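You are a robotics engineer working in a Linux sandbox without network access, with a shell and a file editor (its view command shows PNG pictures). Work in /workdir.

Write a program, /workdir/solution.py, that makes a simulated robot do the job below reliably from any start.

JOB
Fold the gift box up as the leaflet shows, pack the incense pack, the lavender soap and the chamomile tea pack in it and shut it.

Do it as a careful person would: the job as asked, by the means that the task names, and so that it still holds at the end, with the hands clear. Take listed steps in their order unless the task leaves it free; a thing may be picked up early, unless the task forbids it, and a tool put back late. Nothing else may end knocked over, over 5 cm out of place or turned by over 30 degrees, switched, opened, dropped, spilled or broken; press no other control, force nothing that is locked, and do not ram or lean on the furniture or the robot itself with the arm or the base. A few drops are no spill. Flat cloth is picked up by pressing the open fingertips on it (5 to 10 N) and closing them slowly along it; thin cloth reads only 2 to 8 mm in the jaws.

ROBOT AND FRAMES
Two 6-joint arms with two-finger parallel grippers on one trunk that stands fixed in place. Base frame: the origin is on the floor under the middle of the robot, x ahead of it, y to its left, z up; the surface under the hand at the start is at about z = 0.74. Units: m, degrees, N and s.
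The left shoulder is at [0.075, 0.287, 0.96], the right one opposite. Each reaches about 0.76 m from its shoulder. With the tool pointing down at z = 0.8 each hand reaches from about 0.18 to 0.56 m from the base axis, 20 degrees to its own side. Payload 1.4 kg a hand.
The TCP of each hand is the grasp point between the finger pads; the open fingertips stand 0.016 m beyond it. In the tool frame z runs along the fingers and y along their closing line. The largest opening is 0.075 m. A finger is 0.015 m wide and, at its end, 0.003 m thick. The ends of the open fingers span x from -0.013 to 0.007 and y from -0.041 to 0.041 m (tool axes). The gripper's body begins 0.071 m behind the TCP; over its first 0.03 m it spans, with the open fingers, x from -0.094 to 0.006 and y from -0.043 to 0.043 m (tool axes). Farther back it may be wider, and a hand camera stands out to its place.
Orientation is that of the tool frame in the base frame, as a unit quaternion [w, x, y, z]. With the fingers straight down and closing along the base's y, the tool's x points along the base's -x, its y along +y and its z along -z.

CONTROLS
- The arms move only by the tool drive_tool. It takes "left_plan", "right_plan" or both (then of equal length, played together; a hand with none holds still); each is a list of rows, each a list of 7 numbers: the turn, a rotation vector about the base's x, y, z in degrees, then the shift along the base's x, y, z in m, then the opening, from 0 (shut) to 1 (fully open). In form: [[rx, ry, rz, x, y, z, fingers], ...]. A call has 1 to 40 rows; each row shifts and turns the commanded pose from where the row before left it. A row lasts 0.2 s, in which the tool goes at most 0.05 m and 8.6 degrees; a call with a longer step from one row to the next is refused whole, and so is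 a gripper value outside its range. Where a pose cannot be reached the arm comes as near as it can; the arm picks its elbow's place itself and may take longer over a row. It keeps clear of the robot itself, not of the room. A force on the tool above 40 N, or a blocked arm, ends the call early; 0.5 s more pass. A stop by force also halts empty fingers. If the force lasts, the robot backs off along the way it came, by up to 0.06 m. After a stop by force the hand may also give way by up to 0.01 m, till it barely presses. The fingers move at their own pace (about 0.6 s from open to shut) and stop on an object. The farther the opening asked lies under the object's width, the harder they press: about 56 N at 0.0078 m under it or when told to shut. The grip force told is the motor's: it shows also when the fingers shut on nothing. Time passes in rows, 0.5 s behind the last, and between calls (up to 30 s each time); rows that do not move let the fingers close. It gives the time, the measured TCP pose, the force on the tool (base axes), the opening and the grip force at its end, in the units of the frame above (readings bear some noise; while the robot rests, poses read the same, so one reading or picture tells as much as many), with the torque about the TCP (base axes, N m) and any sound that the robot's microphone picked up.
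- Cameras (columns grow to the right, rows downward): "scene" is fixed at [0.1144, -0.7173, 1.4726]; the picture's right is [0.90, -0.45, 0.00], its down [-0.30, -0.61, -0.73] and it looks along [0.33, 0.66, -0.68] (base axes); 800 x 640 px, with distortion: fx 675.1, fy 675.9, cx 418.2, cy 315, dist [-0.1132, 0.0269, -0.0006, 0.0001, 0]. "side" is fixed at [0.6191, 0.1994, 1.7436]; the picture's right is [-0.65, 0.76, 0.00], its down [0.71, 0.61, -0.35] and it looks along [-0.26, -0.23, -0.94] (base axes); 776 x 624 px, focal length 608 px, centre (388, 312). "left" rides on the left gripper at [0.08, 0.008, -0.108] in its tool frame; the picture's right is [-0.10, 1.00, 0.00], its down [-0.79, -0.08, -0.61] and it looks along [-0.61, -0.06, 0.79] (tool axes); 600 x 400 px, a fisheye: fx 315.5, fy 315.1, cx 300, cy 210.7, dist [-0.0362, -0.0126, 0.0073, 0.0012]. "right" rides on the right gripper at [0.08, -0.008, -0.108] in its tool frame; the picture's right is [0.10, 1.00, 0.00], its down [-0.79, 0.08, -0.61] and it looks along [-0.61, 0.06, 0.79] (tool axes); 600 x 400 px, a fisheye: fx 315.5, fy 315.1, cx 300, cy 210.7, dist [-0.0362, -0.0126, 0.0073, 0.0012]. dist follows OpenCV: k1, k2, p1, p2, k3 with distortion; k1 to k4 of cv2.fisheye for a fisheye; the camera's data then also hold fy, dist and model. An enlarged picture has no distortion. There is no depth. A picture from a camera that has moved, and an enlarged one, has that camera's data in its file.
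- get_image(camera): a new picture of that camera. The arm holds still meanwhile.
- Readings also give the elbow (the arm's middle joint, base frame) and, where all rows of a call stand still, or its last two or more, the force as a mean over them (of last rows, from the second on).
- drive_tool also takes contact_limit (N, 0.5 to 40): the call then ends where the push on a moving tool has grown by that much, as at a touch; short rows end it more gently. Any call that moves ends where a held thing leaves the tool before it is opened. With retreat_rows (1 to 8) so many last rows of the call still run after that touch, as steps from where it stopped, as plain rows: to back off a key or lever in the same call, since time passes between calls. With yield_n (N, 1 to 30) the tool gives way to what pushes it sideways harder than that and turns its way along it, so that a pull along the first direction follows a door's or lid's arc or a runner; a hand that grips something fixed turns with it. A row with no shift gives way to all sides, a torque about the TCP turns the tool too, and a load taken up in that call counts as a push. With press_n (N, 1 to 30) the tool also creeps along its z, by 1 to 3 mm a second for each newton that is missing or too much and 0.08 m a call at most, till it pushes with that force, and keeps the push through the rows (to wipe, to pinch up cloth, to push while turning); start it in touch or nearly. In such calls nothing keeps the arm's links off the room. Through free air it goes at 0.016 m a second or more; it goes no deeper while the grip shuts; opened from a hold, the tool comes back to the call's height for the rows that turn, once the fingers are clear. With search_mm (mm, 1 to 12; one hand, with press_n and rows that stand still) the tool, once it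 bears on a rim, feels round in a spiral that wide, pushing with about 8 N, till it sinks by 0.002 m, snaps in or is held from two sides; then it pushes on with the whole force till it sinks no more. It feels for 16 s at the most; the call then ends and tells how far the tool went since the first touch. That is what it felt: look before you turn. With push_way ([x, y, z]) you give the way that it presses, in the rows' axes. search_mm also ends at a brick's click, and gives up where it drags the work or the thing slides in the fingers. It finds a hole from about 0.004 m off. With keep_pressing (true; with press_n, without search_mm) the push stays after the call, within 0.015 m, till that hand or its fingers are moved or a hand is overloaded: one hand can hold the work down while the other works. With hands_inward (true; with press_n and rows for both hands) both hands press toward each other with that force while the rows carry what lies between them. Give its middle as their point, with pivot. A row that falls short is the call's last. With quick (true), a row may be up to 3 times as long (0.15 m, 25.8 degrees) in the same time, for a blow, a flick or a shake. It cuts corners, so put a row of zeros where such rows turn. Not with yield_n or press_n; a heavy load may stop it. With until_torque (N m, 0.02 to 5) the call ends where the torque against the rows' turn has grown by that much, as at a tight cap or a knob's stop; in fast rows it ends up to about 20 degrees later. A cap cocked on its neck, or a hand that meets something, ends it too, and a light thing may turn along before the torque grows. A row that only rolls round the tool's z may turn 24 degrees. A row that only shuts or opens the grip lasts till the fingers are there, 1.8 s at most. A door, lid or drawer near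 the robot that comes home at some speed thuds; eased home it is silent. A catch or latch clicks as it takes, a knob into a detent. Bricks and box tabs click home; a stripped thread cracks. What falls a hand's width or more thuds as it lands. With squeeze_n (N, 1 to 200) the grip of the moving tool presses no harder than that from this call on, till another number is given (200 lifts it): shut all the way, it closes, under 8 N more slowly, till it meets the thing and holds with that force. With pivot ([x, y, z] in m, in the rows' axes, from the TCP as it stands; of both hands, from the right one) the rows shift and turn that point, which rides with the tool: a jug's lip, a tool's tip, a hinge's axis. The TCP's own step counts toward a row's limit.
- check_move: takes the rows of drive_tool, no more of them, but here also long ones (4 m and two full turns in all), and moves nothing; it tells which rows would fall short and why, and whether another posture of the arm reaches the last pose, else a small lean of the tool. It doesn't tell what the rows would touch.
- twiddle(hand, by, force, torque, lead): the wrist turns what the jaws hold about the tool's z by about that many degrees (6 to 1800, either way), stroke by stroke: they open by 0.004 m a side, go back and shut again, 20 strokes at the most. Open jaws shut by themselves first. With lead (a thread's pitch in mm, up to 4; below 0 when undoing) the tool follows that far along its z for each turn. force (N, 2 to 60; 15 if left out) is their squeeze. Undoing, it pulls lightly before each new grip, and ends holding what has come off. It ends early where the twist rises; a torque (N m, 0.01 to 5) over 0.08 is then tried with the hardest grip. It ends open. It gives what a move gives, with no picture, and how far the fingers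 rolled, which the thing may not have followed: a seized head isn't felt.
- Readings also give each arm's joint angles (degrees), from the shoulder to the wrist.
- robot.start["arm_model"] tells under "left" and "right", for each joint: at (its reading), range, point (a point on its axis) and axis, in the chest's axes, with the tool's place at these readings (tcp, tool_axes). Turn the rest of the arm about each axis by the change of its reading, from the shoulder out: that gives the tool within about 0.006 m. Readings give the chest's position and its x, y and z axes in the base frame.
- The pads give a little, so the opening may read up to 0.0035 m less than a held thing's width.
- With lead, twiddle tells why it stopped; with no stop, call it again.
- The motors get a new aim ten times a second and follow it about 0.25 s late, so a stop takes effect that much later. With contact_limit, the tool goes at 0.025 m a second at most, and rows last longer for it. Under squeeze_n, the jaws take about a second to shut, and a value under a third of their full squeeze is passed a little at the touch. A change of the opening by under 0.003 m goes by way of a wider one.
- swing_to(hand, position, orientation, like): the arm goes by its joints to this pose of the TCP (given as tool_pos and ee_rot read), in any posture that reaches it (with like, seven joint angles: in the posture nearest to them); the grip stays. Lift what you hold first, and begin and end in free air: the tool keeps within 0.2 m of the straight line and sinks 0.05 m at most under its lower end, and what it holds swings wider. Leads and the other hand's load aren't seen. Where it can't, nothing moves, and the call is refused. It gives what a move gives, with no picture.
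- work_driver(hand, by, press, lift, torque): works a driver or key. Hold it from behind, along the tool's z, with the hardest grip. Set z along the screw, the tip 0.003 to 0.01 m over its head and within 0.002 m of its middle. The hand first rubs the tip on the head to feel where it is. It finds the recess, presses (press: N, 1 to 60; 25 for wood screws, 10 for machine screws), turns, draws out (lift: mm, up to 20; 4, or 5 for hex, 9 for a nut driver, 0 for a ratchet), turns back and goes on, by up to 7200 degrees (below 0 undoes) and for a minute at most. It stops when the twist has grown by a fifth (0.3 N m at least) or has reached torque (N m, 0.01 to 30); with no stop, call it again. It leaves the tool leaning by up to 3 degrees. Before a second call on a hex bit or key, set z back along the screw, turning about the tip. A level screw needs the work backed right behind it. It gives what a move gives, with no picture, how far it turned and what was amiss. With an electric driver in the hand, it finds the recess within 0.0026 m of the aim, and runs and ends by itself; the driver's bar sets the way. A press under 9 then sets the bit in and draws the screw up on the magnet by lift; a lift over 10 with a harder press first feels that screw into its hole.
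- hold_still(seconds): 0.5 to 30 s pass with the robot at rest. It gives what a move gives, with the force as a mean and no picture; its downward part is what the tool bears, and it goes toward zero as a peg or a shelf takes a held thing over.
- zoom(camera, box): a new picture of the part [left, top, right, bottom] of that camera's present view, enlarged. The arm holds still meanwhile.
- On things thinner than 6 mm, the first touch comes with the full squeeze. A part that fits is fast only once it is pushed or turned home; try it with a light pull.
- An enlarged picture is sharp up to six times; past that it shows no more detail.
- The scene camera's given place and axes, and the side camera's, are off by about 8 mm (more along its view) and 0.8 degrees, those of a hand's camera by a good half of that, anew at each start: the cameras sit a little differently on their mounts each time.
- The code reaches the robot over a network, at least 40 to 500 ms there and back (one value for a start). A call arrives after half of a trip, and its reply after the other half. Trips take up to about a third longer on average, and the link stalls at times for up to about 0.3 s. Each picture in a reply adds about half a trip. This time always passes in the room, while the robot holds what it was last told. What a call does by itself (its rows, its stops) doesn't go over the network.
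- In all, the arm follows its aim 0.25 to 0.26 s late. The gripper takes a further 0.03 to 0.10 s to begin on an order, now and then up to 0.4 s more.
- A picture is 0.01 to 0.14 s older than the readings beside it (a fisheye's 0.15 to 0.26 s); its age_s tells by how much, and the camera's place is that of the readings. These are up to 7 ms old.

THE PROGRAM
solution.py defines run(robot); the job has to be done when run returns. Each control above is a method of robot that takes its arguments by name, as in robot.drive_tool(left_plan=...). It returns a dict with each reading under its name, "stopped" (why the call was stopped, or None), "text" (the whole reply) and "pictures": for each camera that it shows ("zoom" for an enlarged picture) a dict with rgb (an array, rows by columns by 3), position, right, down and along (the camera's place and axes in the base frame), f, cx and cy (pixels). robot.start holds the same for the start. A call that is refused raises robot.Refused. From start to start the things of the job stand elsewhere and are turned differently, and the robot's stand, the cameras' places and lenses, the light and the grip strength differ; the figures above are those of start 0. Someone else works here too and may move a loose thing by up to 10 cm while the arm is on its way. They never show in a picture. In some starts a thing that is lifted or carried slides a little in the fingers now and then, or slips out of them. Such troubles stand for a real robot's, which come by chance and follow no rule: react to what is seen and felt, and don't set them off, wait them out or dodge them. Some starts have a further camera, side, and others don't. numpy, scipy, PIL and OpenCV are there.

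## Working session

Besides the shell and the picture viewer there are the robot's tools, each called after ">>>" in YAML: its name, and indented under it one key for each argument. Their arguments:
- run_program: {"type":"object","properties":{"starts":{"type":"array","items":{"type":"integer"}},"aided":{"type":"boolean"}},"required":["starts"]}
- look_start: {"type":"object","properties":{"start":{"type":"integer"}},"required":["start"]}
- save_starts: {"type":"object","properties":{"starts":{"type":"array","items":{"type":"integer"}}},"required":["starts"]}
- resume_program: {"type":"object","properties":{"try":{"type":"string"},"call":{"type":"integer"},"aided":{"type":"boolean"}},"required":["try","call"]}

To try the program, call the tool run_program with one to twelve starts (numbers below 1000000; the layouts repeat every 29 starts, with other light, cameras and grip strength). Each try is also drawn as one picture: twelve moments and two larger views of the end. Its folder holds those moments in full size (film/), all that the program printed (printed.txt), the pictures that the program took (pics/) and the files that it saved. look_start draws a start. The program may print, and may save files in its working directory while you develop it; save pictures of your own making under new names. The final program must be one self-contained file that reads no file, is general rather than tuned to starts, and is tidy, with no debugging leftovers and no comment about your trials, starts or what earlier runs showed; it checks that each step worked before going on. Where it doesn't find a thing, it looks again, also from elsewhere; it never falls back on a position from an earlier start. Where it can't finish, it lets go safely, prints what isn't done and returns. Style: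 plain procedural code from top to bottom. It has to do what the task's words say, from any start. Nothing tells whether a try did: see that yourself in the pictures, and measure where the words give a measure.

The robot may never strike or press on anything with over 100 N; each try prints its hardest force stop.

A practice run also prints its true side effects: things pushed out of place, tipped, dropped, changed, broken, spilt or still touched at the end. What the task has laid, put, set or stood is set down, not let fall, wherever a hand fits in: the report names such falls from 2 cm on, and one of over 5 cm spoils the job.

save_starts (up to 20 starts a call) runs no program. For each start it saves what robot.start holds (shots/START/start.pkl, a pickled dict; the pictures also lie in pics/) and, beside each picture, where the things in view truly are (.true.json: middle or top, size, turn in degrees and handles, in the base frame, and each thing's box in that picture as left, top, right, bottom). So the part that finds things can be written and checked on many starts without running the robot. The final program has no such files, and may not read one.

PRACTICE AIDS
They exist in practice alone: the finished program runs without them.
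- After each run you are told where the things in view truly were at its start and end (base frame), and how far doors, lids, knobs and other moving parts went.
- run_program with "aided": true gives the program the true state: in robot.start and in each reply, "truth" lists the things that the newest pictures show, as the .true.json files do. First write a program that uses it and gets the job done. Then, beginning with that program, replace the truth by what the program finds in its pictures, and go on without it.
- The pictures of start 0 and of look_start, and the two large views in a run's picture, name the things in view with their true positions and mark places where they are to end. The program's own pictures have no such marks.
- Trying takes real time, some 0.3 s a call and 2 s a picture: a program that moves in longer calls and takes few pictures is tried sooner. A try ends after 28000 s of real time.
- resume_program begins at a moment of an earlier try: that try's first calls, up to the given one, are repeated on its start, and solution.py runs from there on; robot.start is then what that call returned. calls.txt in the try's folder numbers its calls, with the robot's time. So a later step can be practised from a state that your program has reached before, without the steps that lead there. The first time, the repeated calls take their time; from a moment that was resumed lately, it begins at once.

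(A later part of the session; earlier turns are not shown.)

```bash
cd /workdir && sed -n 1,330p fin/4_box.py
```

```text
# ---------------------------------------------------------------- getting hold of the blank

EAR_PLACE = (381, -105, 11)


def place_box(x, y, yaw):
    """Moves the box frame, so that a hand which holds the box takes it along with its next move."""
    box.origin, box.axes = np.array([x, y, TABLE], float), turn(yaw * Z)


def flat_spot(hand, y, limits, shift=np.zeros(3), twist=0):
    """The pose (box frame) in which this hand touches the blank at this Y, where the arm will be most at ease once the
    blank has been shifted and twisted by so much."""
    x = np.clip(345 - (box.origin + box.axes @ (turn(twist * Z) @ (y * Y) + shift))[0], *limits)
    return tip_at([x, y, 0], box.axes.T @ aim(180 - 30 * SIDE[hand], -8))


def calibrate(hand):
    """Measures over the flat blank how the camera sits on this hand, and how the hand lies off its readings."""
    arm, y = arms[hand], 160 if hand == 'left' else -45
    travel(hand, shifted(flat_spot(hand, y, (-55, 20)), 90 * Z, 75))
    look(hand, slack=ANYWHERE, moved=True)
    spot = shifted(flat_spot(hand, y, (-55, 20)), 45 * Z, 75)
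    go(hand, spot, linger=3)
    arm.mount = calibrate_mount(picture(hand), arm.mount, arm.read.grip)
    seen, read = [], []
    for outward in (-30, 130):
        go(hand, shifted(spot, box.axes.T @ [0, outward * SIDE[hand], 45]), linger=3)
        look(hand, moved=True, least=50)
        seen.append(measured(hand))
        read.append(arm.read)
    seen_way, read_way = seen[1].p - seen[0].p, read[1].p - read[0].p
    tilt = turn((heading(read_way) - heading(seen_way)) * Z) @ seen[0].R @ read[0].R.T
    link.note('bias', hand, turn_of(tilt), [round(TABLE + a.p[2] - b.p[2], 1) for a, b in zip(seen, read)], round(norm(seen_way) - norm(read_way), 1))  #D
    check(abs(norm(seen_way) - norm(read_way)) < 10 and norm(turn_of(tilt)) < 10, 'the blank has moved meanwhile')
    arm.bias = ((TABLE + seen[0].p[2] - read[0].p[2]) * Z, tilt)
    look(hand, moved=True)
    travel(hand, rest_pose(hand))


def find_blank():
    """Finds the blank, calibrates both hands over it, and finds the things to pack."""
    find_box(survey(), (0, 180), 60)
    if box.axes[0, 0] < 0:
        take_stock(-link.mirror)
        find_box(survey(), (0,), 60)
    for hand in SIDE:
        calibrate(hand)
    find_items(survey())


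# Points on the blank's edge behind which a finger can hook (also at the opposite X), and the way in which it then pushes.
HOOKS = {'left': (((77, 303, 0), -X), ((127.5, 230, 0), -X), ((0, 324, 0), -Y), ((108, 269, 0), (-0.35, -0.94, 0))),
         'right': (((88, -165, 0), -X), ((0, -183.3, 0), Y))}


def hooked_way(hand, shift, twist):
    """The first and last pose of a finger that pushes this hand's end of the blank by an edge, if there is one. The
    finger trails behind the hand, or it would dig into the cloth."""
    hooks = HOOKS[hand] if hand == 'left' or box.angles.get('front', 0) < 5 else ()
    for lean, (point, push), s, turned in product((20, 32, 8), hooks, (1, -1), (0, 45, -45, 90, -90)):
        point, push = np.multiply([point, push], [s, 1, 1])
        step = turn(twist * Z) @ point + shift - point
        R = turn(lean * np.cross(Z, push)) @ aim(heading(push) + turned)
        way = tip_at(point - 16 * push, R), tip_at(point + step - 4 * push, R)
        if step @ push > max(4, 0.75 * norm(step), norm(shift) / 3 + abs(twist)) and all(at_ease(hand, to_base(p)) for p in way):
            return way


def pressed_way(hand, shift, twist):
    """The same for a finger that presses on the card, and slips on it a good deal."""
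    for y in (300, 260, 215, 160) if hand == 'left' else (-160, -105, -45) if box.angles.get('front', 0) < 5 else (-45,):
        spot = flat_spot(hand, y, (-60, 70) if box.angles.get('side+', 0) < 10 else (-15, 15), shift, twist)
        step = turn(twist * Z) @ spot.p + shift - spot.p
        way = spot, shifted(spot, step + min(14, 2 * norm(step)) * unit(step))
        if all(at_ease(hand, to_base(pose)) for pose in way):
            break
    return way


def drag_stroke(shift, twist, by_edge):
    ways = {hand: way for hand in SIDE if by_edge and (way := hooked_way(hand, shift, twist))}
    ways = ways or {hand: pressed_way(hand, shift, twist) for hand in SIDE}
    link.note('drag', shift[:2], round(twist), [(h[0], _v(tip_of(way[0])), round(heading(way[0].R[:, 0])), _v(way[0].R[:, 2] * 10)) for h, way in ways.items()])  #D
    move(**{hand: [shifted(start, 80 * Z), shifted(start, 12 * Z)] for hand, (start, _) in ways.items()}, spin=8)
    for stage, speed in ((0, 8), (1, 10)):
        move(**{hand: [shifted(way[stage], -(1 + sink(hand, way[stage].p, 4)) * Z)] for hand, way in ways.items()}, speed=speed)
        [dev_state(f'  s{stage}', hand) for hand in ways]  #D
    lags = {hand: (tip_of(end) - tip_of(measured(hand))) * [1, 1, 0] for hand, (_, end) in ways.items()}
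    move(**{hand: [shifted(commanded(hand), 0.8 * lag)] for hand, lag in lags.items()}, speed=6)
    [dev_state(f'  s2 {_v(tip_of(ways[hand][1]))}', hand) for hand in ways]  #D
    box.origin, box.axes = box.origin + box.axes @ shift, box.axes @ turn(twist * Z)
    move(**{hand: [shifted(measured(hand), up * Z, 0) for up in (5, 80)] for hand in ways}, speed=15)


def drag_box(x, y, yaw, near, judge='right'):
    """Slides the blank to this place with both hands, stroke by stroke, till the `judge` hand finds it near enough.
    After a stroke that has gained little, the fingers try the other way: on the card instead of at its edge, or back."""
    def still_to_go():
        return box.axes.T @ ([x, y, TABLE] - box.origin), turn_of(turn(yaw * Z) @ box.axes.T)[2]

    def miss():
        return max(norm(still_to_go()[0]), abs(still_to_go()[1]) / 0.4)
    if miss() < near and not link.attempt:
        return
    by_edge, before = True, np.inf
    for stroke in range(12):
        for hand in sorted(SIDE, key=lambda hand: hand != judge):
            lookout = shifted(flat_spot(hand, 185 if hand == 'left' else -115, (-40, 15)), 95 * Z)
            (go if stroke else travel)(hand, lookout)
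            look(hand, slack=ANYWHERE if hand == judge else (15, 4), moved=hand == judge)
            if miss() < 9 + 1.5 * stroke:
                return
        shift, twist = still_to_go()
        share = 1 / max(1, norm(shift) / 80, abs(twist) / 18)
        rest = norm(shift) + 3 * abs(twist)
        by_edge, before = by_edge == (rest < max(0.85 * before, before - 15)), rest
        drag_stroke(share * shift, share * twist, by_edge)
    raise Mishap('the blank does not slide to its place')


def holder_axes(hand):
    return aim(180, -15, -25 * SIDE[hand])


def hold_down(hand, x, y, force):
    give = min(28, sink(hand, [x, y, 0], force))
    go(hand, tip_at([x, y, 70], holder_axes(hand)), tip_at([x, y, 12], holder_axes(hand)), speed=25)
    go(hand, tip_at([x, y, 4 - give], holder_axes(hand)), speed=8)
    for _ in range(2):
        dev_state(f'hold {give:.0f}', hand)  #D
        lack = give - (measured(hand).p - commanded(hand).p)[2]
        if lack > 2:
            nudge(hand, -lack * Z, speed=6)


def lift_off(hand):
    go(hand, *(Pose(measured(hand).p + up * Z, holder_axes(hand), 0) for up in (5, 80)), speed=15)


def check_card(hand, complaint):
    check(1 < arms[hand].read.grip < 5, complaint)


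def pinch_card(hand, name):
    jaws(hand, 0)
    check_card(hand, f'the fingers missed the panel {name}')


def dwell(hand, name, seconds):
    """Card keeps about 0.6 of the angle at which it is held for some seconds, so every crease is overbent."""
    wait(seconds)
    dev_state('dwell', hand)  #D
    check_card(hand, f'the panel {name} slid out of the fingers')


# ---------------------------------------------------------------- leaflet, step 2: the sides

def pinch_ear(s):
    """The flat blank's only handle: the right hand grips a front ear from edge to edge, one finger in the cut beside it."""
    def pose(dx, dy, height):
        return tip_at([s * (92.9 + dx), -139.2 + dy, height], aim(90 - 5 * s), 43, -s)

    def touch(dx, dy):
        """Sets the fingers down, and gives the height at which the arm reads the inner one."""
        settle('right', pose(dx, dy, clear + 3.5), 0.7)
        look('right', slack=(4, 2), least=35)
        settle('right', pose(dx, dy, clear), 0.5)
        nudge('right', -(clear + depth) * Z, speed=4, linger=2)
        dev_state('down', 'right')  #D
        read = arms['right'].read
        return (tip_of(read) - s * 21.5 * read.R[:, 1])[2]
    go('right', pose(0, 0, 60), pose(5, -8, 24), linger=2)
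    look('right', slack=(12, 4), moved=True)
    clear, depth = 4.5 + box.angles.get(named('side', s), 0) / 8, 1 + sink('right', pose(0, 0, 0).p, 3)
    table = touch(4, -13)
    for dx, dy in ((0, 1.3), (0, 0), (-1, -0.7), (1, -0.7), (0, -1.5), (-2, -1.2), (2, -1.2)):
        nudge('right', (clear + depth + 6.5) * Z, speed=6)
        height = touch(dx, dy) - table
        link.note('height', round(height, 2))  #D
        if height < 1.3:
            return check(24 < jaws('right', 0) < 36, 'the ear slid out of the fingers')
    raise Mishap('the fingers find no hold on the ear')


def on_side(s, angle, radius, grip=0, height=0):
    """The left hand astride a side that stands at this angle, its tip that far from the crease."""
    R = turn(s * (90 - angle) * Y)
    return tip_at(np.array([91.6 * s, 42, CARD / 2 + height]) + radius * R[:, 2], R @ aim(90, -35), grip)


def fold_side(s):
    """The right hand raises the side a little by its ear. The left hand takes the side over and creases it."""
    name, other = named('side', s), named('side', -s)
    lean, raised, folding, end = (68, 52, (365, -100, 11), (371, -100, -1)) if s > 0 else (75, 50, (350, -100, 16), EAR_PLACE)
    drag_box(*((341, -91, 15) if s > 0 else (371, -100, -1)), near=0 if s > 0 else 20, judge='left')
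    go('left', tip_at([10, 120, 130], aim(105, -20), 54))

    def astride(angle, radius):
        aside = 35 * s * np.sin(np.radians(lean - min(angle, lean))) / np.sin(np.radians(lean))
        return shifted(on_side(s, lean, radius, 44), aside * X)

    def look_at_side(angle, guesses=()):
        go('left', shifted(astride(angle, 62), [-20 * s, 10, 15]), astride(angle, 58), speed=25)
        look('left', {other: 2, name: 6}, (10, 4), guesses=guesses)
    if link.attempt:
        look_at_side(raised, other_angles(name, (0, 25, 55, 85)))
        if box.angles[name] < 10:
            box.angles[name] = 0
        go('left', tip_at([10, 120, 130], aim(105, -20), 54))
    by_ear = box.angles.get(name, 0) < 42
    if by_ear:
        go('right', tip_at([50 * s, -150, 110], aim(120), 60))
        pinch_ear(s)
        held, start = commanded('right'), box.angles.get(name, 0)
        hinge = tip_of(held) - s * 21.5 * held.R[:, 1] + Z
        go('right', *(swung(held, hinge, -s * angle * Y) for angle in np.linspace(0, raised - start, 4)[1:]), spin=4)
        box.angles[name] = raised
        check(arms['right'].read.grip > 24, 'the ear slid out of the fingers')
    look_at_side(box.angles[name])
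    angle = box.angles[name]
    check(angle > 40, 'the side did not rise')
    settle('left', astride(angle, 50), 2, rounds=1)
    nudge('left', astride(angle, 20).p - measured('left').p, speed=12)
    settle('left', astride(angle, 20), 2.5, rounds=2)
    jaws('left', 0)
    if by_ear:
        jaws('right', 41)
        off = commanded('right')
        go('right', shifted(off, [0, -15, 18]), shifted(off, [0, -35, 25]), tip_at([100 * s, -190, 70], aim(90, 0, 30 * s), 50),
           tip_at([-60, -230, 110], aim(120), 60))
    check_card('left', 'the fingers missed the side')
    box.origin = box.origin + box.axes @ (astride(angle, 20).p - on_side(s, lean, 20).p)
    box.angles[name] = lean
    look('left', {name: 3}, (6, 3), moved=True)
    radius = np.clip(norm((tip_of(measured('left')) - [91.6 * s, 0, CARD / 2])[::2]), 14, 32)
    go('left', on_side(s, 90, radius, height=3), linger=0)
    place_box(*folding)
    press = -sink('left', 90 * s * X, 3)
    go('left', on_side(s, 90, radius, height=3), speed=12, spin=3)
    go('left', *(on_side(s, angle, radius, height=press) for angle in np.linspace(90, 150, 7)), spin=5, linger=2)
    box.angles.update({name: 85, named('ear', s): -13, named('rear', s): -13})
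    dwell('left', name, 10)
    go('left', *(on_side(s, angle, radius, height=press / 2) for angle in (134, 119, 103, 88)), on_side(s, 88, radius, height=3),
       spin=6, linger=0)
    place_box(*end)
    go('left', on_side(s, 88, radius, height=3), on_side(s, 88, radius, height=-1), speed=12, spin=3)
    jaws('left', 40)
    go('left', on_side(s, 90, 75, 40), speed=12, spin=3)
    look('left', {other: 2, name: 5}, (12, 4), moved=True)
    check(box.angles[name] > 74, 'the side sprang back')


# ---------------------------------------------------------------- leaflet, step 3: the four ears

def on_ear(name, angle, away, grip=0, height=29, skew=0):
    """A hand astride an ear from above, its camera toward the ear's free end or `away` from it."""
    s, end = (1 if name[-1] == '+' else -1), (1 if name.startswith('rear') else -1)
    direction = end * (90 + s * angle)
    point = np.array([92.6 * s, 78.3 * end, height + (0 if away else 2)]) + (31 if away else 43) * turn(direction * Z)[:, 0]
    return tip_at(point, aim(direction + 180 * away + s * end * skew, 0 if away else (29 - height) / 4), grip)


def fold_ear(hand, name, away, skew, entry):
    def pose(angle, grip, height):
        return on_ear(name, angle, away, grip, height, skew)
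    go(hand, entry, pose(-13, 40, 75), pose(-13, 40, 60), spin=8)
    look(hand, {'side+': 2, 'side-': 2, name: 5}, guesses=other_angles(name, (-13, 15, 45, 75)))
    start = box.angles[name]
    go(hand, pose(start, 40, 58), pose(start, 40, 29), speed=15)
    pinch_card(hand, name)
    go(hand, *(on_ear(name, angle, away) for angle in np.linspace(start + skew, 149, 9)), linger=2)
    dwell(hand, name, 8)
    go(hand, *(on_ear(name, angle, away) for angle in (128, 106, 85)), linger=0)
    jaws(hand, 24)
    box.angles[name] = 88
    box.folded.add(name)
    go(hand, on_ear(name, 85, away, 24, 70))


def fold_ears():
    drag_box(*EAR_PLACE, near=20)
    if not box.folded >= {'ear+', 'ear-', 'rear-'}:
        go('left', tip_at([0, 150, 120], aim(135, -15), 60), tip_at([55, 240, 80], holder_axes('left'), 60))
        hold_down('left', 55, 240, 7)
        for name, away, skew, entry in (('ear+', False, 0, tip_at([60, -130, 100], aim(200), 40)),
                                        ('ear-', True, 15, tip_at([0, -110, 90], aim(170), 40)),
                                        ('rear-', True, 0, tip_at([-70, 40, 90], aim(250), 40))):
            if name not in box.folded:
                fold_ear('right', name, away, skew, entry)
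    go('right', tip_at([-20, -60, 100], aim(180), 40), tip_at([0, -140, 80], holder_axes('right')))
    hold_down('right', 0, -150, 7)
    if measured('left').p[2] < 60:
        lift_off('left')
    if 'rear+' not in box.folded:
        fold_ear('left', 'rear+', False, 0, tip_at([70, 150, 90], aim(120), 40))
    lift_off('right')
    go('left', tip_at([40, 130, 130], aim(150), 40), rest_pose('left'))


# ---------------------------------------------------------------- leaflet, steps 4 and 5: the front wall

ROLLED = {'front': 90, 'top': 82, 'inner': 98, 'side+': 88, 'side-': 88}


def look_at_front():
    go('right', tip_at([0, -130, 130], aim(150), 40), tip_at([-70, -150, 120], aim(180, -25, 15), 60))
    guesses = [{'front': 0, 'top': 0, 'inner': 0}, {'front': 25, 'top': 0, 'inner': 0}, {'front': 52, 'top': 55, 'inner': 10},
               {'front': 52, 'top': 55, 'inner': 58}, ROLLED]
    look('right', {'front': 5, 'top': 5 if link.attempt else 0.5}, (12, 4), moved=True, guesses=guesses if link.attempt else ())


def start_front_crease():
    """Tips the box forward by a side, so that the table bends the front wall up enough for a finger to get under it."""
    def pose(tilt, grip=0, height=24, press=0):
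        return shifted(swung(tip_at([92.3, -42, height], aim(90, -25), grip), -81.5 * Y, tilt * X), -press * Z)
    go('left', rest_pose('left'))
    go('right', tip_at([60, -80, 110], aim(130), 40), pose(0, 40, 62))
    look('right', {'side+': 2, 'side-': 2}, moved=True)
    go('right', pose(0, 40, 58), pose(0, 40), speed=15)
    pinch_card('right', 'side+')
    go('right', *(pose(tilt, press=3) for tilt in np.linspace(0, 55, 6)), spin=4, linger=2)
    box.angles['front'] = 24
    wait(5)
    go('right', *(pose(tilt) for tilt in np.linspace(55, 0, 6)), spin=4)
    jaws('right', 40)
    go('right', pose(0, 40, 70))
```

```bash
cd /workdir && sed -n 331,640p fin/4_box.py
```

```text
def on_wall(height, grip, roll=0, inward=0):
    return tip_at([0, inward - 78.3, height], aim(180, -10, roll), grip)


def roll_front_wall():
    """One finger pushes the wall up and its inner half over the ears. Then both fingers press the halves together."""
    def pose(front, top, inner, radius, slope, grip, gap, lead=0):
        R, t = panel_frames({'front': front, 'top': top, 'inner': inner})['inner']
        return tip_at(R @ [0, -136.5 - radius, -CARD / 2 - gap] + t + lead * Y, aim(180, -10, 90 - slope), grip, 1)
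    go('left', tip_at([0, 60, 120], holder_axes('left')))
    hold_down('left', 0, 25, 9)
    look('right', slack=(4, 2))
    start = min(box.angles['front'], 35)
    go('right', tip_at([0, -225, 70], aim(180, -10, 35)), shifted(pose(start, 0, 0, 28, 55, 0, 18), -35 * Y),
       pose(start, 0, 0, 28, 55, 0, 14), speed=20)
    for stage in ((40, 5, 5, 26, 55, 0, 2, 3), (60, 12, 8, 26, 58, 10, 2, 6), (78, 15, 10, 28, 62, 35, 2, 9),
                  (90, 30, 12, 30, 65, 50, 2, 12), (90, 50, 25, 32, 65, 54, 0, 10), (90, 65, 45, 35, 68, 54, -2, 6),
                  (90, 75, 62, 38, 72, 48, -4, 2)):
        go('right', pose(*stage), speed=10)
    go('right', on_wall(4, 34, 10, 4), on_wall(-6, 30, 3, 2), speed=5, spin=4)
    dev_state('low', 'right')  #D
    lift_off('left')
    go('left', tip_at([0, 200, 150], holder_axes('left')))
    go('right', on_wall(2, 30), on_wall(3, 14), speed=6, spin=4, linger=0)
    check(7 < jaws('right', 0) < 12, 'the inner wall did not come down')
    box.angles.update(ROLLED)
    jaws('right', 13)
    stroke_inner_wall()


def stroke_inner_wall():
    """Presses the wall's halves together, and lets the pads slide down them, which takes the tabs into their slots."""
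    if link.clicks < 2:
        go('right', on_wall(15, 13), speed=8)
        jaws('right', 0)
        jaws('right', 0, 9)
        nudge('right', -(8 + sink('right', -78 * Y, 17)) * Z, speed=4, linger=2)
        dev_state('stroke', 'right')  #D
        jaws('right', 0, 4)
        jaws('right', 13)
    go('right', on_wall(12, 24), on_wall(72, 24), speed=15)


def seat_tabs():
    """Presses on the wall's top until both tabs have clicked home."""
    for x, force in ((0, 10), (0, 18)):
        if link.clicks < 2:
            go('right', tip_at([x, -76, 75], aim(90), 30), spin=8)
            look('right', slack=(8, 3), moved=True)
            settle('right', tip_at([x, -76, 62], aim(90)), 1.5, rounds=2)
            above = commanded('right')
            nudge('right', -(10 + sink('right', -76 * Y, force)) * Z, speed=6, linger=2)
            dev_state('seat', 'right')  #D
            go('right', shifted(above, 15 * Z))


def fold_front_wall():
    if box.angles.get('front', 0) < 80:
        drag_box(*EAR_PLACE, near=25)
    look_at_front()
    if box.angles['front'] < 15:
        start_front_crease()
        look_at_front()
        check(box.angles['front'] > 15, 'the front wall did not rise')
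    if box.angles['front'] < 80:
        link.clicks = 0
        roll_front_wall()
    elif link.clicks < 2:
        go('right', on_wall(75, 30), on_wall(15, 30), speed=15)
        stroke_inner_wall()
    seat_tabs()
    check(link.clicks >= 2 or link.attempt > 2, 'the tabs did not click home')
    go('left', rest_pose('left'))


# ---------------------------------------------------------------- leaflet, steps 6 and 7: back wall, wings and flap

def wall_grip(tilt=0):
    return shifted(swung(tip_at([0, -78.3, 18], aim(180, -25)), 81.5 * Y, -tilt * X), -2 * Z)


def look_over_wall():
    travel('right', tip_at([-50, -80, 130], aim(180, -15), 40))
    look('right', slack=ANYWHERE, moved=True)


def holds_wall():
    return arms['right'].command.grip == 0 and 7 < arms['right'].read.grip < 12


def grip_wall(grip):
    go('right', shifted(grip, 55 * Z, 30))
    go('right', shifted(grip, 0, 30), speed=15)
    jaws('right', 0, 28)
    check(holds_wall(), 'the fingers missed the front wall')


def slide_box(x, y, yaw):
    held = commanded('right')
    place_box(x, y, yaw)
    go('right', shifted(held, Z), held, speed=10, spin=3)


def carry_box(x, y, yaw):
    """The right hand slides the box to this place by its front wall, and keeps hold of it. Close to the robot's
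    stand only an upright hand fits in."""
    if not holds_wall():
        look_over_wall()
        if not at_ease('right', to_base(wall_grip())):
            grip_wall(tip_at([28, -78.3, 20], aim(180, 4)))
            slide_box(x, y, yaw)
            release_wall()
            look_over_wall()
        grip_wall(wall_grip())
    slide_box(x, y, yaw)


def release_wall():
    jaws('right', 14)
    jaws('right', 30)
    nudge('right', 60 * Z)


def behind_lid(back, lid, y, gap=3):
    """The shut left hand on the outside of the lid, at the blank's Y."""
    R, t = panel_frames({'back': back, 'lid': lid})['lid']
    return tip_at(R @ [0, y, -CARD / 2 - gap] + t, aim(180, -10, -35))


def lid_guesses(steps):
    return [{'back': box.angles.get('back', 0) + step} for step in steps]


def look_at_lid(steps=(-12, 12)):
    travel('left', tip_at([-60, 230, 220], aim(180, -25, -20), 60))
    look('left', {'back': 5, 'lid': 3}, (12, 4), guesses=lid_guesses(steps))


def get_behind_lid(y):
    back, lid = box.angles['back'], box.angles['lid']
    ready = behind_lid(back, lid, y, 25)
    go('left', Pose(np.r_[0, ready.p[1] + 55, 230], ready.R, 0), shifted(ready, 55 * Y), behind_lid(back, lid, y, 20))


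def raise_back_wall():
    """Tips the box backward, so that the table starts the crease, and then pushes the lid up and over."""
    carry_box(388, -118, 7)
    if link.attempt:
        look_at_lid((-20, 20, 40))
    if box.angles.get('back', 0) < 12:
        go('left', rest_pose('left'))
        go('right', *(wall_grip(tilt) for tilt in np.linspace(0, 50, 5)), spin=4)
        box.angles['back'] = 17
        wait(6)
        go('right', *(wall_grip(tilt) for tilt in np.linspace(50, 0, 5)), spin=4)
        check(holds_wall(), 'the front wall slid out of the fingers')
        look_at_lid((-10, 8))
        check(box.angles['back'] > 10, 'the back wall did not rise')
    get_behind_lid(300)
    stages = [stage for stage in ((35, 3), (55, 6), (75, 12), (88, 22), (90, 38)) if stage[0] > box.angles['back']]
    go('left', *(behind_lid(*stage, 300) for stage in stages), speed=15)
    box.angles.update(back=44, lid=16)
    wait(9)
    go('left', behind_lid(75, 25, 300), behind_lid(55, 15, 300), shifted(behind_lid(55, 15, 300), [0, 60, 15]), speed=20)


def astride_panel(name, point, direction, up, angles, grip=0):
    """A hand that grips a panel at this point of the blank, its fingers along `direction` in the panel's plane."""
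    z, y = turn(direction * Z)[:, 0], up * Z
    R, t = panel_frames({**box.angles, **angles})[name]
    return tip_at(R @ [*point, 0] + t, R @ np.array([np.cross(y, z), y, z]).T, grip)


def lid_still_up():
    if box.angles['back'] < 25:
        box.angles['lid'] = min(box.angles['lid'], 20)
        raise_back_wall()


def fold_wing(s):
    name = named('wing', s)

    def pose(angle, grip=0):
        return astride_panel(name, (118 * s, 244), -98 if s > 0 else -86, -s, {name: angle}, grip)
    carry_box(*((385, -120, 15) if s > 0 else (400, -125, 15)))
    if link.attempt:
        look_at_lid()
        lid_still_up()
        travel('left', backed(pose(0, 58), 75))
    go('left', backed(pose(0, 58), 62), backed(pose(0, 58), 45), spin=8)
    look('left', {'back': 4, 'lid': 2, name: 8 if link.attempt else 0.5}, (10, 3),
         guesses=lid_guesses((-8, 8)) + other_angles(name, (0, 30, 60)))
    start = box.angles[name]
    go('left', backed(pose(start, 58), 40), pose(start, 58), speed=15)
    pinch_card('left', name)
    go('left', *(pose(angle) for angle in np.linspace(start, 157, 9)), linger=2)
    dwell('left', name, 9)
    go('left', *(pose(angle) for angle in (134, 111, 88)), linger=0)
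    jaws('left', 24)
    go('left', backed(pose(88, 24), 60))
    box.angles.update({name: 90, 'back': box.angles['back'] - 3, 'lid': box.angles['lid'] - 1})


def fold_flap():
    """The flap is creased less than the wings, so that it will press on the front wall and keep the lid shut."""
    def pose(back, lid, flap, grip=0):
        return astride_panel('flap', (0, 302), -50, -1, {'back': back, 'lid': lid, 'flap': flap}, grip)
    carry_box(372, -115, 0)
    if link.attempt:
        look_at_lid()
        lid_still_up()
    ready = backed(pose(box.angles['back'], box.angles['lid'], 0, 70), 55)
    lookout = shifted(ready, -(45 + 12 * link.attempt) * ready.R[:, 1])
    if link.attempt:
        travel('left', lookout)
    go('left', lookout, spin=8)
    look('left', {'back': 4, 'lid': 2, 'flap': 8 if link.attempt else 2}, (10, 3),
         guesses=lid_guesses((-8, 8)) + other_angles('flap', (0, 30, 60)))
    start = np.array([box.angles[name] for name in ('back', 'lid', 'flap')])
    go('left', backed(pose(*start, 70), 45), pose(*start, 70), speed=15)
    pinch_card('left', 'flap')
    goal = np.array([19, 6, 128])
    go('left', *(pose(*(start + (goal - start) * [lower, lower, fold]))
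                 for lower, fold in ((0.25, 0.15), (0.5, 0.3), (0.75, 0.45), (1, 0.6), (1, 0.8), (1, 1))), speed=15, spin=5, linger=2)
    dwell('left', 'flap', 9)
    go('left', pose(19, 6, 109), pose(23, 8, 90), pose(29, 11, 77), speed=15, spin=5, linger=0)
    jaws('left', 24)
    go('left', backed(pose(29, 11, 77, 24), 50), speed=15)
    box.angles.update(back=23, lid=16, flap=73)
    travel('left', rest_pose('left'))


PACKING_PLACE = (372, -30, 12)


def at_packing_place(near):
    return max(norm(box.origin[:2] - PACKING_PLACE[:2]), 3 * abs(heading(box.axes[:, 0]) - PACKING_PLACE[2])) < near


def set_box_down():
    carry_box(*PACKING_PLACE)
    release_wall()
    look_over_wall()
    look('right', {'back': 5}, guesses=lid_guesses((-10, 10)))
    travel('right', rest_pose('right'))


# ---------------------------------------------------------------- leaflet, step 8: shutting the lid

SHUT = {'back': 89, 'lid': 92, 'flap': 87}
SPRUNG = {'back': 51, 'lid': 46, 'flap': 80}
LID_STATES = (SHUT, SPRUNG, {'back': 85, 'lid': 75}, {'back': 48, 'lid': 24}, {'back': 25, 'lid': 16})


def shoehorn(lean, grip, depth=11):
    """The right hand astride the front wall, leaning out, so that its inner finger guides the flap in."""
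    R = aim(180, -10, lean)
    return tip_at(np.array([0, -73, 53.5]) + depth * R[:, 2], R, grip, 1)


def lid_is_shut():
    travel('left', tip_at([-70, 130, 220], aim(180, -5, -20), 60))
    look('left', {'back': 4, 'lid': 4}, (15, 5), moved=True, guesses=LID_STATES)
    travel('left', rest_pose('left'))
    return box.angles['back'] + box.angles['lid'] > 173


def shut_lid():
    if link.attempt and lid_is_shut():
        return
    look_over_wall()
    if not at_packing_place(25):
        set_box_down()
        look_over_wall()
    look_at_lid()
    go('right', on_wall(75, 26), on_wall(36, 26))
    jaws('right', 0, 20)
    check(holds_wall(), 'the fingers missed the front wall')
    get_behind_lid(258)
    stages = [stage for stage in ((50, 14), (65, 16)) if sum(stage) > box.angles['back'] + box.angles['lid']]
    lid = max(22, box.angles['lid'])
    go('left', *(behind_lid(*stage, 258) for stage in stages), behind_lid(85, lid, 258), speed=15)
    go('right', shoehorn(0, 22), shoehorn(20, 22), shoehorn(40, 22), speed=10, spin=6)
    box.angles.update(SPRUNG)
    go('left', *(behind_lid(90, angle, 252 - angle / 5) for angle in (36, 44, 52, 60) if angle > lid), speed=8)
    dev_state('60', 'left')  #D
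    check(tip_of(measured('left'))[2] < 126, 'a wing has caught on a side')
    for angle, lean, grip in ((65, 28, 18), (70, 18, 14), (75, 12, 12), (82, 10, 12), (87, 10, 12)):
        move(left=[behind_lid(90, angle, 240, 0)], right=[shoehorn(lean, grip)], speed=4, spin=3, linger=2)
        dev_state(str(angle), 'left')  #D
    move(left=[behind_lid(90, 90, 240, -4)], right=[shoehorn(14, 14, 0), shoehorn(20, 16, -15)], speed=3, spin=3)
    dev_state('out', 'left')  #D
    go('right', shoehorn(30, 16, -90), speed=12)
    if tip_of(measured('left'))[2] < 68:
        go('left', behind_lid(90, 90, 245, -14), speed=5)
        wait(12)
    dev_state('press', 'left')  #D
    go('left', behind_lid(90, 90, 245, 15), speed=3)
    go('left', behind_lid(90, 90, 245, 70), shifted(behind_lid(90, 90, 245, 70), [0, 120, 80]))
    travel('right', rest_pose('right'))
    wait(5)
    box.angles.update(SHUT)
    check(lid_is_shut(), 'the lid sprang open')
```

```bash
cd /workdir && cat fin/5_items.py fin/6_run.py fin/dev.py; cat tools/off.py; cat w/t28.py; cat w/t27.py
```

```text
# ---------------------------------------------------------------- the things to pack

# In the box frame: X, Y and the direction of the long side; and the corners of the room that each thing may take up,
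# clear of the wings, the flap and the things that follow it.
PLACES = {'incense pack': (0, 52, 0), 'lavender soap': (38, -15, 90), 'chamomile tea pack': (-36, -15, 90)}
ROOM = {'incense pack': ((-81, 28), (81, 81)), 'lavender soap': ((2, -67), (81, 76)), 'chamomile tea pack': ((-81, -67), (81, 76))}
LEAFLET_X = 560
WORK_AREA = np.float32(both_halves([(70, -280), (165, -160), (165, 290), (110, 350)]))
WORK_PLACES = ((341, -91, 16), (371, -100, -1), EAR_PLACE, (388, -118, 7), PACKING_PLACE)
OPEN = {**{named(kind, s): 90 for kind in ('side', 'ear', 'rear', 'wing') for s in (1, -1)}, **ROLLED, 'back': 24, 'lid': 16, 'flap': 73}
OPEN_BOX = np.vstack(panel_rims(OPEN)) @ turn(PACKING_PLACE[2] * Z).T + [*PACKING_PLACE[:2], TABLE]


def find_items(views):
    link.views = views
    for name in ITEMS:
        fits = [fit for view in views if (fit := spot_item(view, name))]
        items[name] = max(fits, key=lambda fit: fit.quality, default=None)
        dev_item('survey', name)  #D


def look_at_item(hand, name):
    items[name] = spot_item(picture(hand), name, give=1.5)
    dev_item('near', name)  #D
    check(items[name], 'it is not where it was seen')


def best_grasp(name, hands=SIDE, card=None):
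    """The plainest grasp across the thing that an arm reaches past the box, or past these points of `card`: its
    awkwardness, the hand and the pose (base frame). With none, the awkwardness is infinite."""
    item, width = items[name], ITEMS[name][1]
    card = np.vstack(panel_rims(box.angles)) @ box.axes.T + box.origin if card is None else card
    grip, floor = (width + 20, CARD) if inside_box(name) else (75, 0)
    grasps = [(np.inf, None, None)]
    for hand, flip, skew, pitch, lean in product(hands, (0, 180), (0, 15, -15, 28, -28), (-15, -25, -35, -45, -5), (0, 10, -10)):
        pose = tip_at([*item.centre[:2], TABLE + floor + 4.5 + 0.6 * abs(lean)], aim(item.yaw + flip + skew, pitch, lean), grip)
        if at_ease(hand, pose):
            centres, radii = hand_balls(pose)
            clash = max(0, (radii[:, None] + 32 - norm(centres[:, None] - card)).max())
            far = norm(pose.p - shoulder(hand)) / 1000
            grasps.append((abs(skew) / 10 + abs(lean) / 5 + abs(pitch + 15) / 40 + clash / 4 + far / 2, hand, pose))
    return min(grasps, key=lambda grasp: grasp[0])


def shoving_way(name, hand):
    """The first and last pose (base frame) of shut fingers that push the thing toward the middle of the arm's reach."""
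    item = items[name]
    way = unit((shoulder(hand) + 400 * X - item.centre) * [1, 1, 0])
    half = np.array(ITEMS[name]) / 2
    depth = (half / (abs(way @ turn(item.yaw * Z)) + 1e-6)).min()
    ways = []
    for gap, yaw, pitch, lean in product((20, 10, 0), range(0, 360, 15), (-10, -25, -45), (0, 20, -20, 35, -35, 50, -50)):
        start = tip_at([*(item.centre - (depth + gap) * way)[:2], TABLE + 6], aim(yaw, pitch, lean))
        end = shifted(start, (gap + 60) * way)
        if start.R[2, 2] < -0.6 and at_ease(hand, start) and at_ease(hand, end):
            ways.append((abs(lean) - pitch - 30 * abs(start.R[:, 1] @ way) - 3 * gap, start, end))
    check(ways, 'no hand reaches it')
    return min(ways, key=lambda way: way[0])[1:]


def shove(name):
    hand = min(SIDE, key=lambda hand: norm(items[name].centre - shoulder(hand)))
    travel(hand, to_box(shifted(shoving_way(name, hand)[0], 45 * Z)))
    look_at_item(hand, name)
    start, end = map(to_box, shoving_way(name, hand))
    travel(hand, shifted(start, 45 * Z))
    settle(hand, shifted(start, 30 * Z), 3, rounds=2)
    nudge(hand, -30 * Z, speed=8)
    nudge(hand, end.p - start.p, speed=10)
    dev_state('shoved', hand)  #D
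    go(hand, shifted(end, 45 * Z), linger=2)
    look_at_item(hand, name)


def lower(hand, pose, height):
    """Brings the hand down on this pose (box frame) from that height, and tells whether it has got there. Far out,
    friction holds the arm back by a centimetre."""
    settle(hand, shifted(pose, height * Z), 1.5, rounds=2)
    nudge(hand, -height * Z, speed=9)
    for _ in range(2):
        short = (measured(hand).p - pose.p)[2]
        if short > 2.5 and short + (measured(hand).p - commanded(hand).p)[2] < sink(hand, pose.p, 9):
            nudge(hand, -short * Z, speed=5)
    dev_state('lowered', hand)  #D
    return (measured(hand).p - pose.p)[2] < 9


def pick_up(name):
    """Gives the hand and the pose (base frame) in which it has gripped the thing."""
    for _ in range(3):
        if not best_grasp(name)[1]:
            shove(name)
    _, hand, pose = best_grasp(name)
    check(hand, 'no hand reaches it')
    travel(hand, to_box(within_reach(hand, shifted(pose, 100 * Z))))
    for _ in range(5):
        before = pose
        look_at_item(hand, name)
        pose = best_grasp(name, [hand])[2]
        check(pose, 'this hand does not reach it')
        low = arms[hand].read.p[2] < pose.p[2] + 60
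        if low and norm(pose.p - before.p) < 12 and norm(turn_of(pose.R @ before.R.T)) < 17:
            break
        if norm(turn_of(pose.R @ before.R.T)) > 90:
            travel(hand, to_box(shifted(pose, 45 * Z)))
        go(hand, to_box(shifted(pose, 45 * Z)), spin=8)
    check(lower(hand, to_box(pose), 32), 'a finger landed on something')
    check(-5 < jaws(hand, 0, 20) - ITEMS[name][1] < 22, 'the fingers missed it')
    return hand, shifted(pose, (to_base(measured(hand)).p - pose.p) * Z)


def holds(hand, name):
    return arms[hand].command.grip == 0 and arms[hand].read.grip > ITEMS[name][1] - 12


def put_down(hand, name, pose):
    """Lowers the held thing to this pose (box frame), lets go of it and draws the fingers up."""
    check(holds(hand, name), 'it slipped out of the fingers')
    check(lower(hand, shifted(pose, -Z), 56), 'it has come down on something')
    jaws(hand, min(arms[hand].read.grip + 10, 75))
    nudge(hand, 70 * Z, speed=20)


def in_the_way(name, centre, yaw):
    """How deep the thing would lie in the room that the blank and the hands need."""
    rim = cuboid(ITEMS[name], centre, yaw)
    here = np.array([*box.origin[:2], heading(box.axes[:, 0])])
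    depths = []
    for x, y, turned in (*np.linspace(here, WORK_PLACES[0], 3), *WORK_PLACES):
        points = (rim - [x, y, 0]) @ turn(turned * Z)
        depths += [cv2.pointPolygonTest(WORK_AREA, tuple(point[:2]), True) for point in points[:len(rim) // 2]]
    return max(0, *depths)


def parking_place(name, hand, grasp):
    """A place on free cloth, out of the way and easy to reach, and the pose (base frame) that sets the thing down there."""
    places = []
    for x, y in product(range(280, 620, 30), range(310, 560, 30)):
        centre = np.array([x, y * SIDE[hand], TABLE + 10])
        yaw = heading(shoulder(hand) - centre)
        twist = turn((yaw - heading(np.cross(grasp.R[:, 1], -Z))) * Z)
        pose = Pose(centre * [1, 1, 0] + twist @ ((grasp.p - items[name].centre) * [1, 1, 0]) + grasp.p[2] * Z, twist @ grasp.R, 75)
        if not at_ease(hand, pose) or not at_ease(hand, tip_at(centre, aim(yaw, -25), 75)):
            continue
        ground = cuboid(np.add(ITEMS[name], (70, 50, 0)) * [1, 1, 0], centre - 10 * Z, yaw)
        uvs = [pixels(view, ground)[None] for view in link.views]
        cloth = sum(sample(view.colours['cloth'] + view.colours[name], uv) for view, uv in zip(link.views, uvs))
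        seen = sum(sample(np.float32(view.hidden == 0), uv) for view, uv in zip(link.views, uvs))
        crowding = sum(max(0, 130 - norm(other.centre - centre)) for other in items.values() if other and other is not items[name])
        cost = norm(centre - items[name].centre) + 30 * in_the_way(name, centre, yaw) + 30 * crowding + 1500 * (cloth <= seen / 2).mean()
        places.append((cost, centre, pose))
    check(places, 'there is no place to put it')
    return min(places, key=lambda place: place[0])[1:]


def put_aside(hand, name, grasp):
    """Sets the held thing down at a parking place, and tells whether it lies there."""
    centre, pose = parking_place(name, hand, grasp)
    go(hand, *(to_box(shifted(p, 45 * Z, 0)) for p in (grasp, pose)), speed=20, spin=6)
    put_down(hand, name, to_box(shifted(pose, 0, 0)))
    look_at_item(hand, name)
    return norm(items[name].centre - centre) < 30


def park(name):
    """Puts a thing aside if it lies where the box is to be folded, or where no hand can grip it squarely."""
    check(items[name], 'it is not to be seen')
    parked = False
    for _ in range(3):
        if best_grasp(name, card=OPEN_BOX)[0] < 1 and (parked or in_the_way(name, items[name].centre, items[name].yaw) < 8):
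            return
        hand, grasp = pick_up(name)
        parked = put_aside(hand, name, grasp)
        travel(hand, rest_pose(hand))


def inside_box(name):
    return (abs((items[name].centre - box.origin) @ box.axes)[:2] < (90, 85)).all()


def lies_well(name):
    rim = ((cuboid(ITEMS[name], items[name].centre, items[name].yaw) - box.origin) @ box.axes)[:, :2]
    return (rim > ROOM[name][0]).all() and (rim < ROOM[name][1]).all()


def placed(name, grasp):
    """The two poses (box frame) in which a hand that has this grasp (base frame) sets the thing down at its place."""
    x, y, direction = PLACES[name]
    start = to_box(grasp)
    height = tip_of(start)[2] + (0 if inside_box(name) else CARD)
    return [tip_at([x, y, height], turn((yaw - heading(np.cross(start.R[:, 1], -Z))) * Z) @ start.R) for yaw in (direction, direction + 180)]


def headroom(pose, load, width, card):
    """How far a hand and the points of its load (tool frame) must be lifted from this pose to pass well over the card."""
    centres, radii = hand_balls(pose._replace(grip=width))
    offsets = card - np.vstack([centres, pose.p + load @ pose.R.T])[:, None]
    cap = (np.r_[radii, np.zeros(len(load))][:, None] + 30) ** 2 - norm(offsets[..., :2]) ** 2
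    return (offsets[..., 2] + np.sqrt(abs(cap)))[cap > 0].max(initial=42)


def way_in(hand, name, grasp):
    """The lowest way (box frame) that takes the held thing past the open lid, or else over it, to above its place.
    None if the arm can follow none, or if the hand leans too far to fit into the box."""
    def twist(pose):
        return (heading(pose.R[:, 0]) - heading(home - pose.p) + 180) % 360 - 180
    start, home = to_box(shifted(grasp, 0, 0)), (shoulder(hand) - box.origin) @ box.axes
    drawn_in = to_box(shifted(grasp, min(0, LEAFLET_X - 40 - grasp.p[0]) * X)).p
    load = (cuboid(ITEMS[name], items[name].centre, items[name].yaw) - grasp.p) @ grasp.R
    card = np.vstack(panel_rims(box.angles, [points_round(panel[3], 15) for panel in PANELS.values()]))
    ways = [(np.inf, None)]
    for end, lane, early in product(placed(name, grasp), ((), ((165, 280), (145, 110)), ((185, 280), (160, 110))), (1, 0.5, 2)):
        corners = np.array([start.p, drawn_in, *([x, min(y, drawn_in[1]), drawn_in[2]] for x, y in lane), end.p])
        points = np.vstack([*(np.linspace(a, b, int(norm(b - a) / 20) + 1, endpoint=False) for a, b in zip(corners, corners[1:])), end.p])
        twists = np.interp(np.linspace(0, 1, len(points)) ** early, (0, 1), (twist(start), twist(end)))
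        poses = [Pose(p, turn((heading(home - p) + t - heading(start.R[:, 0])) * Z) @ start.R, 0) for p, t in zip(points, twists)]
        lifts = maximum_filter1d([headroom(pose, load, ITEMS[name][1], card) for pose in poses], 3)
        way = [shifted(pose, lift * Z) for pose, lift in zip(poses, lifts)]
        if start.R[2, 2] < -0.88 and all(at_ease(hand, to_base(pose), 10) for pose in way):
            ways.append((lifts.sum() + abs(twists).mean() + abs(twists[-1]), way))
    return min(ways, key=lambda way: way[0])[1]


def carry_in(hand, name, grasp, way):
    """Carries the thing along this way and sets it down on the box's floor. If that fails, it is put back."""
    end = min(placed(name, grasp), key=lambda pose: norm(turn_of(pose.R @ way[-1].R.T)))
    way_back = [to_base(pose) for pose in way[::-1]]
    link.note('way', hand, [round(tip_of(p)[2]) for p in way], _v(way[len(way) // 2].p), round(heading(end.R[:, 0])))  #D
    go(hand, *way, speed=22, spin=8)
    try:
        check(holds(hand, name), 'it slipped out of the fingers')
        look(hand, slack=ANYWHERE, moved=True)
        check(at_packing_place(45), 'the box has been moved')
        go(hand, shifted(end, 60 * Z))
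        look(hand, slack=(6, 3), moved=True)
        put_down(hand, name, end)
    except Mishap:
        if holds(hand, name):
            go(hand, *map(to_box, way_back), speed=22, spin=8)
            put_down(hand, name, to_box(shifted(grasp, 0, 0)))
        raise


def pack(name):
    check(items[name], 'it is not to be seen')
    inside = inside_box(name)
    if not at_packing_place(30):
        set_box_down()
    if inside:
        travel('left', tip_at([0, -10, 110], aim(120), 75))
        look('left', slack=ANYWHERE, moved=True)
        look_at_item('left', name)
        travel('left', rest_pose('left'))
        if lies_well(name):
            return
    for _ in range(3):
        hand, grasp = pick_up(name)
        way = way_in(hand, name, grasp)
        if way:
            break
        put_aside(hand, name, grasp)
    check(way, 'the arm finds no way to carry it into the box')
    carry_in(hand, name, grasp, way)
    jaws(hand, 75)
    look(hand, slack=(6, 3))
    look_at_item(hand, name)
    travel(hand, rest_pose(hand))
    check(lies_well(name), 'it does not lie well in the box')


# ---------------------------------------------------------------- the job

def start_afresh(step):
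    """After a mishap: hands off, and a new look at the whole table."""
    let_go()
    if step is not find_blank:
        views = survey()
        find_box(views, [heading(box.axes[:, 0])], 30, LID_STATES if step is shut_lid else ({},))
        if step in (park, pack):
            find_items(views)
        if step is not shut_lid:
            look_over_wall()
            travel('right', rest_pose('right'))


def carry_out(title, step, *arguments):
    """Tries a step a few times, and tells whether it worked."""
    for link.attempt in range(4):
        try:
            link.note('==', title, link.attempt)  #D
            if link.attempt:
                start_afresh(step)
            step(*arguments)
            return True
        except Mishap as mishap:
            print(f'{title}: {mishap}')
            link.note('!!', mishap)  #D
    return False


def run(robot):
    link.robot, link.reply, link.clicks = robot, robot.start, 0
    take_stock(1)
    place_box(0, 0, 0)
    box.angles, box.folded = {}, set()
    steps = [('find the blank', find_blank),
             *((f'clear the {name} out of the way', park, name) for name in ITEMS),
             ('fold the far side up', fold_side, 1),
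             ('fold the near side up', fold_side, -1),
             ('fold the ears in', fold_ears),
             ('fold and lock the front wall', fold_front_wall),
             ('raise the back wall', raise_back_wall),
             ('fold the near wing', fold_wing, -1),
             ('fold the far wing', fold_wing, 1),
             ('fold the flap', fold_flap),
             ('set the box down for packing', set_box_down),
             *((f'pack the {name}', pack, name) for name in ITEMS),
             ('shut the lid', shut_lid)]
    for number, step in enumerate(steps):
        if not carry_out(*step):
            print('Not done:', '; '.join(title for title, *_ in steps[number:]))
            carry_out('let go', let_go)
            return
    print('The gift box is folded, packed and shut.')


# ---- dev only
import pickle
np.set_printoptions(suppress=True,precision=1,linewidth=200)
SH={'left side':'side-','right side':'side+','left front ear':'ear-','right front ear':'ear+','left back ear':'rear-','right back ear':'rear+','front wall':'front','wall top':'top','inner wall':'inner','back wall':'back','lid':'lid','left lid wing':'wing-','right lid wing':'wing+','lid flap':'flap'}
D=SimpleNamespace(log=[],true={},shown={},things={},views=[],n=0)
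def _note(*a): D.log.append(f"{link.reply.get('time_s',0):.0f} "+' '.join(map(str,a)))
link.note=_note
def _v(v): return ','.join(str(int(round(x))) for x in v)
def _truth(r):
    for t in r.get('truth',[]):
        if 'now' in t and t['name'][9:] in SH:
            n=SH[t['name'][9:]]; D.true[n if link.mirror>0 else n.translate({43:45,45:43})]=t['now']
        elif 'yaw' in t: D.things[t['name']]=t
def _pose(n):
    t=D.things.get(n)
    if t: return np.array(t['centre'])*1000*[1,link.mirror,1],(t['yaw'] if link.mirror>0 else 180-t['yaw'])
def dev_box():
    t=_pose('gift box'); return f"est {_v([*box.origin[:2],heading(box.axes[:,0])])}"+(f" true {_v([*t[0][:2],t[1]])}" if t else '')
def dev_called(r):
    _truth(r); D.n+=1
    if r.get('stopped'): _note('STOP',r['stopped'][:75])
    for l in r['text'].split('\n'):
        if not l.startswith(('stops so far','time_s','left_','right_','chest','left joints','right joints','stopped','picture','scene','taken','left:','right:')) and l.strip(): _note('>>',l[:5]+l[l.find('('):][:110] if 'reach' in l else l[:100])
def _changes():
    ch={k:v for k,v in D.true.items() if abs(v-D.shown.get(k,0))>1.5}; D.shown.update(ch); return ' '.join(f'{k}{v:.0f}' for k,v in ch.items())
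def dev_state(tag,h):
    a=arms[h]; F=box.axes.T@reflection()@link.reply[real(h)+'_force']
    _note(tag,h[0],f"w{a.read.grip:.1f} tip {_v(tip_of(measured(h)))} e {_v(measured(h).p-commanded(h).p)} F {_v(F)} |",_changes())
def dev_view(h,v): D.views.append(dict(h=h,t=link.reply.get('time_s',0),view={k:(np.clip(x,0,255).astype(np.uint8) if k=='rgb' else x) for k,x in vars(v).items() if k not in('colours','evidence','hidden')},mount=arms[h].mount,width=arms[h].read.grip,origin=box.origin,axes=box.axes,angles=dict(box.angles),true=dict(D.true),read=tuple(arms[h].read),pose=_pose('gift box'),q=link.reply[real(h)+'_joint angles'],mirror=link.mirror))
def dev_fit(h,f,free,slack,guesses):
    D.views[-1].update(fit={**vars(f),'angles':dict(f.angles)},free=free,slack=slack,guesses=guesses); R=f.axes@arms[h].mount[1].T; m=measured(h)
    _note(f"look#{len(D.views)-1} {h[0]} n{f.count} b{f.bare:.2f} d {_v(f.eye-R@arms[h].mount[0]-m.p)} t {_v(turn_of(R@m.R.T))}",*[f"{n}{f.angles[n]:.0f}({D.true.get(n,0):.0f})" for n in free or {}],dev_box())
def dev_item(tag,n):
    i=items[n]; t=_pose(n)
    _note(f'item#{len(D.views)-1}',tag,n[:7],i and f"q{i.quality:.2f} at {_v([*i.centre,i.yaw])} inbox {_v(box.axes.T@(i.centre-box.origin))}",i and t and f"err {_v([*(i.centre-t[0]),(i.yaw-t[1]+90)%180-90])}")
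_run=run
def run(robot):
    link.mirror=1; link.reply=robot.start; _truth(robot.start)
    try: _run(robot)
    finally:
        _note('END',D.n,'calls',{k:round(v) for k,v in D.true.items()}); open('log.txt','w').write('\n'.join(D.log)+'\n'); pickle.dump(D.views,open('views.pkl','wb'))
# offline helpers: load model+vision, make views from saved pictures
import pickle,json,glob,time,sys
exec(open('/workdir/fin/1_model.py').read()); exec(open('/workdir/fin/2_vision.py').read())
link.note=lambda *a:None
np.set_printoptions(precision=1,suppress=True,linewidth=200)
def mkview(cam,p,R,mount,width,cast=None):
    rgb=cv2.GaussianBlur(cam['rgb'].astype(np.float32),(0,0),.7)
    c=colour_cast(rgb) if cast is None else cast
    v=SimpleNamespace(rgb=(rgb*np.exp([-c[0],0,-c[1]])).astype(np.float32),dist=cam['dist'],focal=np.array([cam['f'],cam['fy']]),centre=np.array([cam['cx'],cam['cy']]),eye=p+R@mount[0],axes=R@mount[1],tool=p)
    v.hidden=own_hand(v,mount,width); v.colours=sort_colours(v); v.evidence=card_evidence(v); return v
def startview(st,h):
    cam=st['pictures'][h]; w,x,y,z=st[h+'_ee_rot']; R=Rotation.from_quat([x,y,z,w]).as_matrix(); p=np.array(st[h+'_tool_pos'])*1000
    A=Rotation.from_matrix(np.array([cam['right'],cam['down'],cam['along']]).T).as_matrix()
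    return mkview(cam,p,R,(R.T@(np.array(cam['position'])*1000-p),R.T@A),75)
def load(run):
    return pickle.load(open(glob.glob(f'/workdir/runs/{run}/views.pkl')[0],'rb'))
def remake(d):
    v=SimpleNamespace(**d['view']); v.rgb=v.rgb.astype(np.float32)+.5
    v.hidden=own_hand(v,d['mount'],d['width']); v.colours=sort_colours(v); v.evidence=card_evidence(v); return v
def overlay(d,v=None):
    v=v or remake(d); im=np.clip(v.rgb*1.3,0,255).astype(np.uint8).copy()
    if 'fit' in d:
        f=d['fit']; B=v.axes@f['axes'].T
        for rim in panel_rims(f['angles']): cv2.polylines(im,[(16*pixels(v,rim@B.T+v.eye-B@f['eye'])).astype(np.int32)],True,(0,255,255),1,cv2.LINE_AA,4)
    return im
def sheet(ims,cols=2,out='/workdir/v/a.jpg'):
    ims=list(ims); ims+=[ims[0]*0]*(-len(ims)%cols)
    cv2.imwrite(out,np.vstack([np.hstack(ims[i:i+cols]) for i in range(0,len(ims),cols)])[...,::-1])
exec(open('/workdir/tools/off.py').read())
L=load('069_start29'); views=[remake(d) for d in L[:4]]
def sc(x,y,yaw):
    st=fit_silhouette(views,np.array([x,y,TABLE]),turn(yaw*Z),{}, {}, (30,10))
    f=[fit_silhouette([v],*st[1:],{},(25,5)) for v in views]
    n=[fit_edges(v,*st[1:],{},(25,5),g[1:])[0] for v,g in zip(views,f)]
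    print(st[1][:2],heading(st[2][:,0]).round(),round(st[0]),[round(g[0]) for g in f],n); return [(v,g) for v,g in zip(views,f)]
ims=[]
for p in ((364,-56,33),(275,44,-145)):
    for v,g in sc(*p):
        im=np.clip(v.rgb*1.3,0,255).astype(np.uint8).copy()
        for rim in panel_rims({}): cv2.polylines(im,[(16*pixels(v,rim@g[2].T+g[1])).astype(np.int32)],True,(0,255,255),1,cv2.LINE_AA,4)
        ims.append(cv2.resize(im,(450,300)))
sheet(ims,4)
exec(open('/workdir/tools/off.py').read())
pal=[(128,128,128),(0,160,0),(200,140,60),(120,60,0),(90,0,90),(255,0,0),(180,130,255),(255,255,0)]
ims=[]
for a in sys.argv[1:]:
    if '_' in a: L=load(a); continue
    d=L[int(a)]; v=remake(d)
    ims+=[np.clip(v.rgb,0,255).astype(np.uint8),sum(v.colours[k][...,None]*np.array(c) for k,c in zip(COLOURS,pal)).astype(np.uint8)]
sheet([cv2.resize(i,(450,300),interpolation=cv2.INTER_AREA) for i in ims],4)
```

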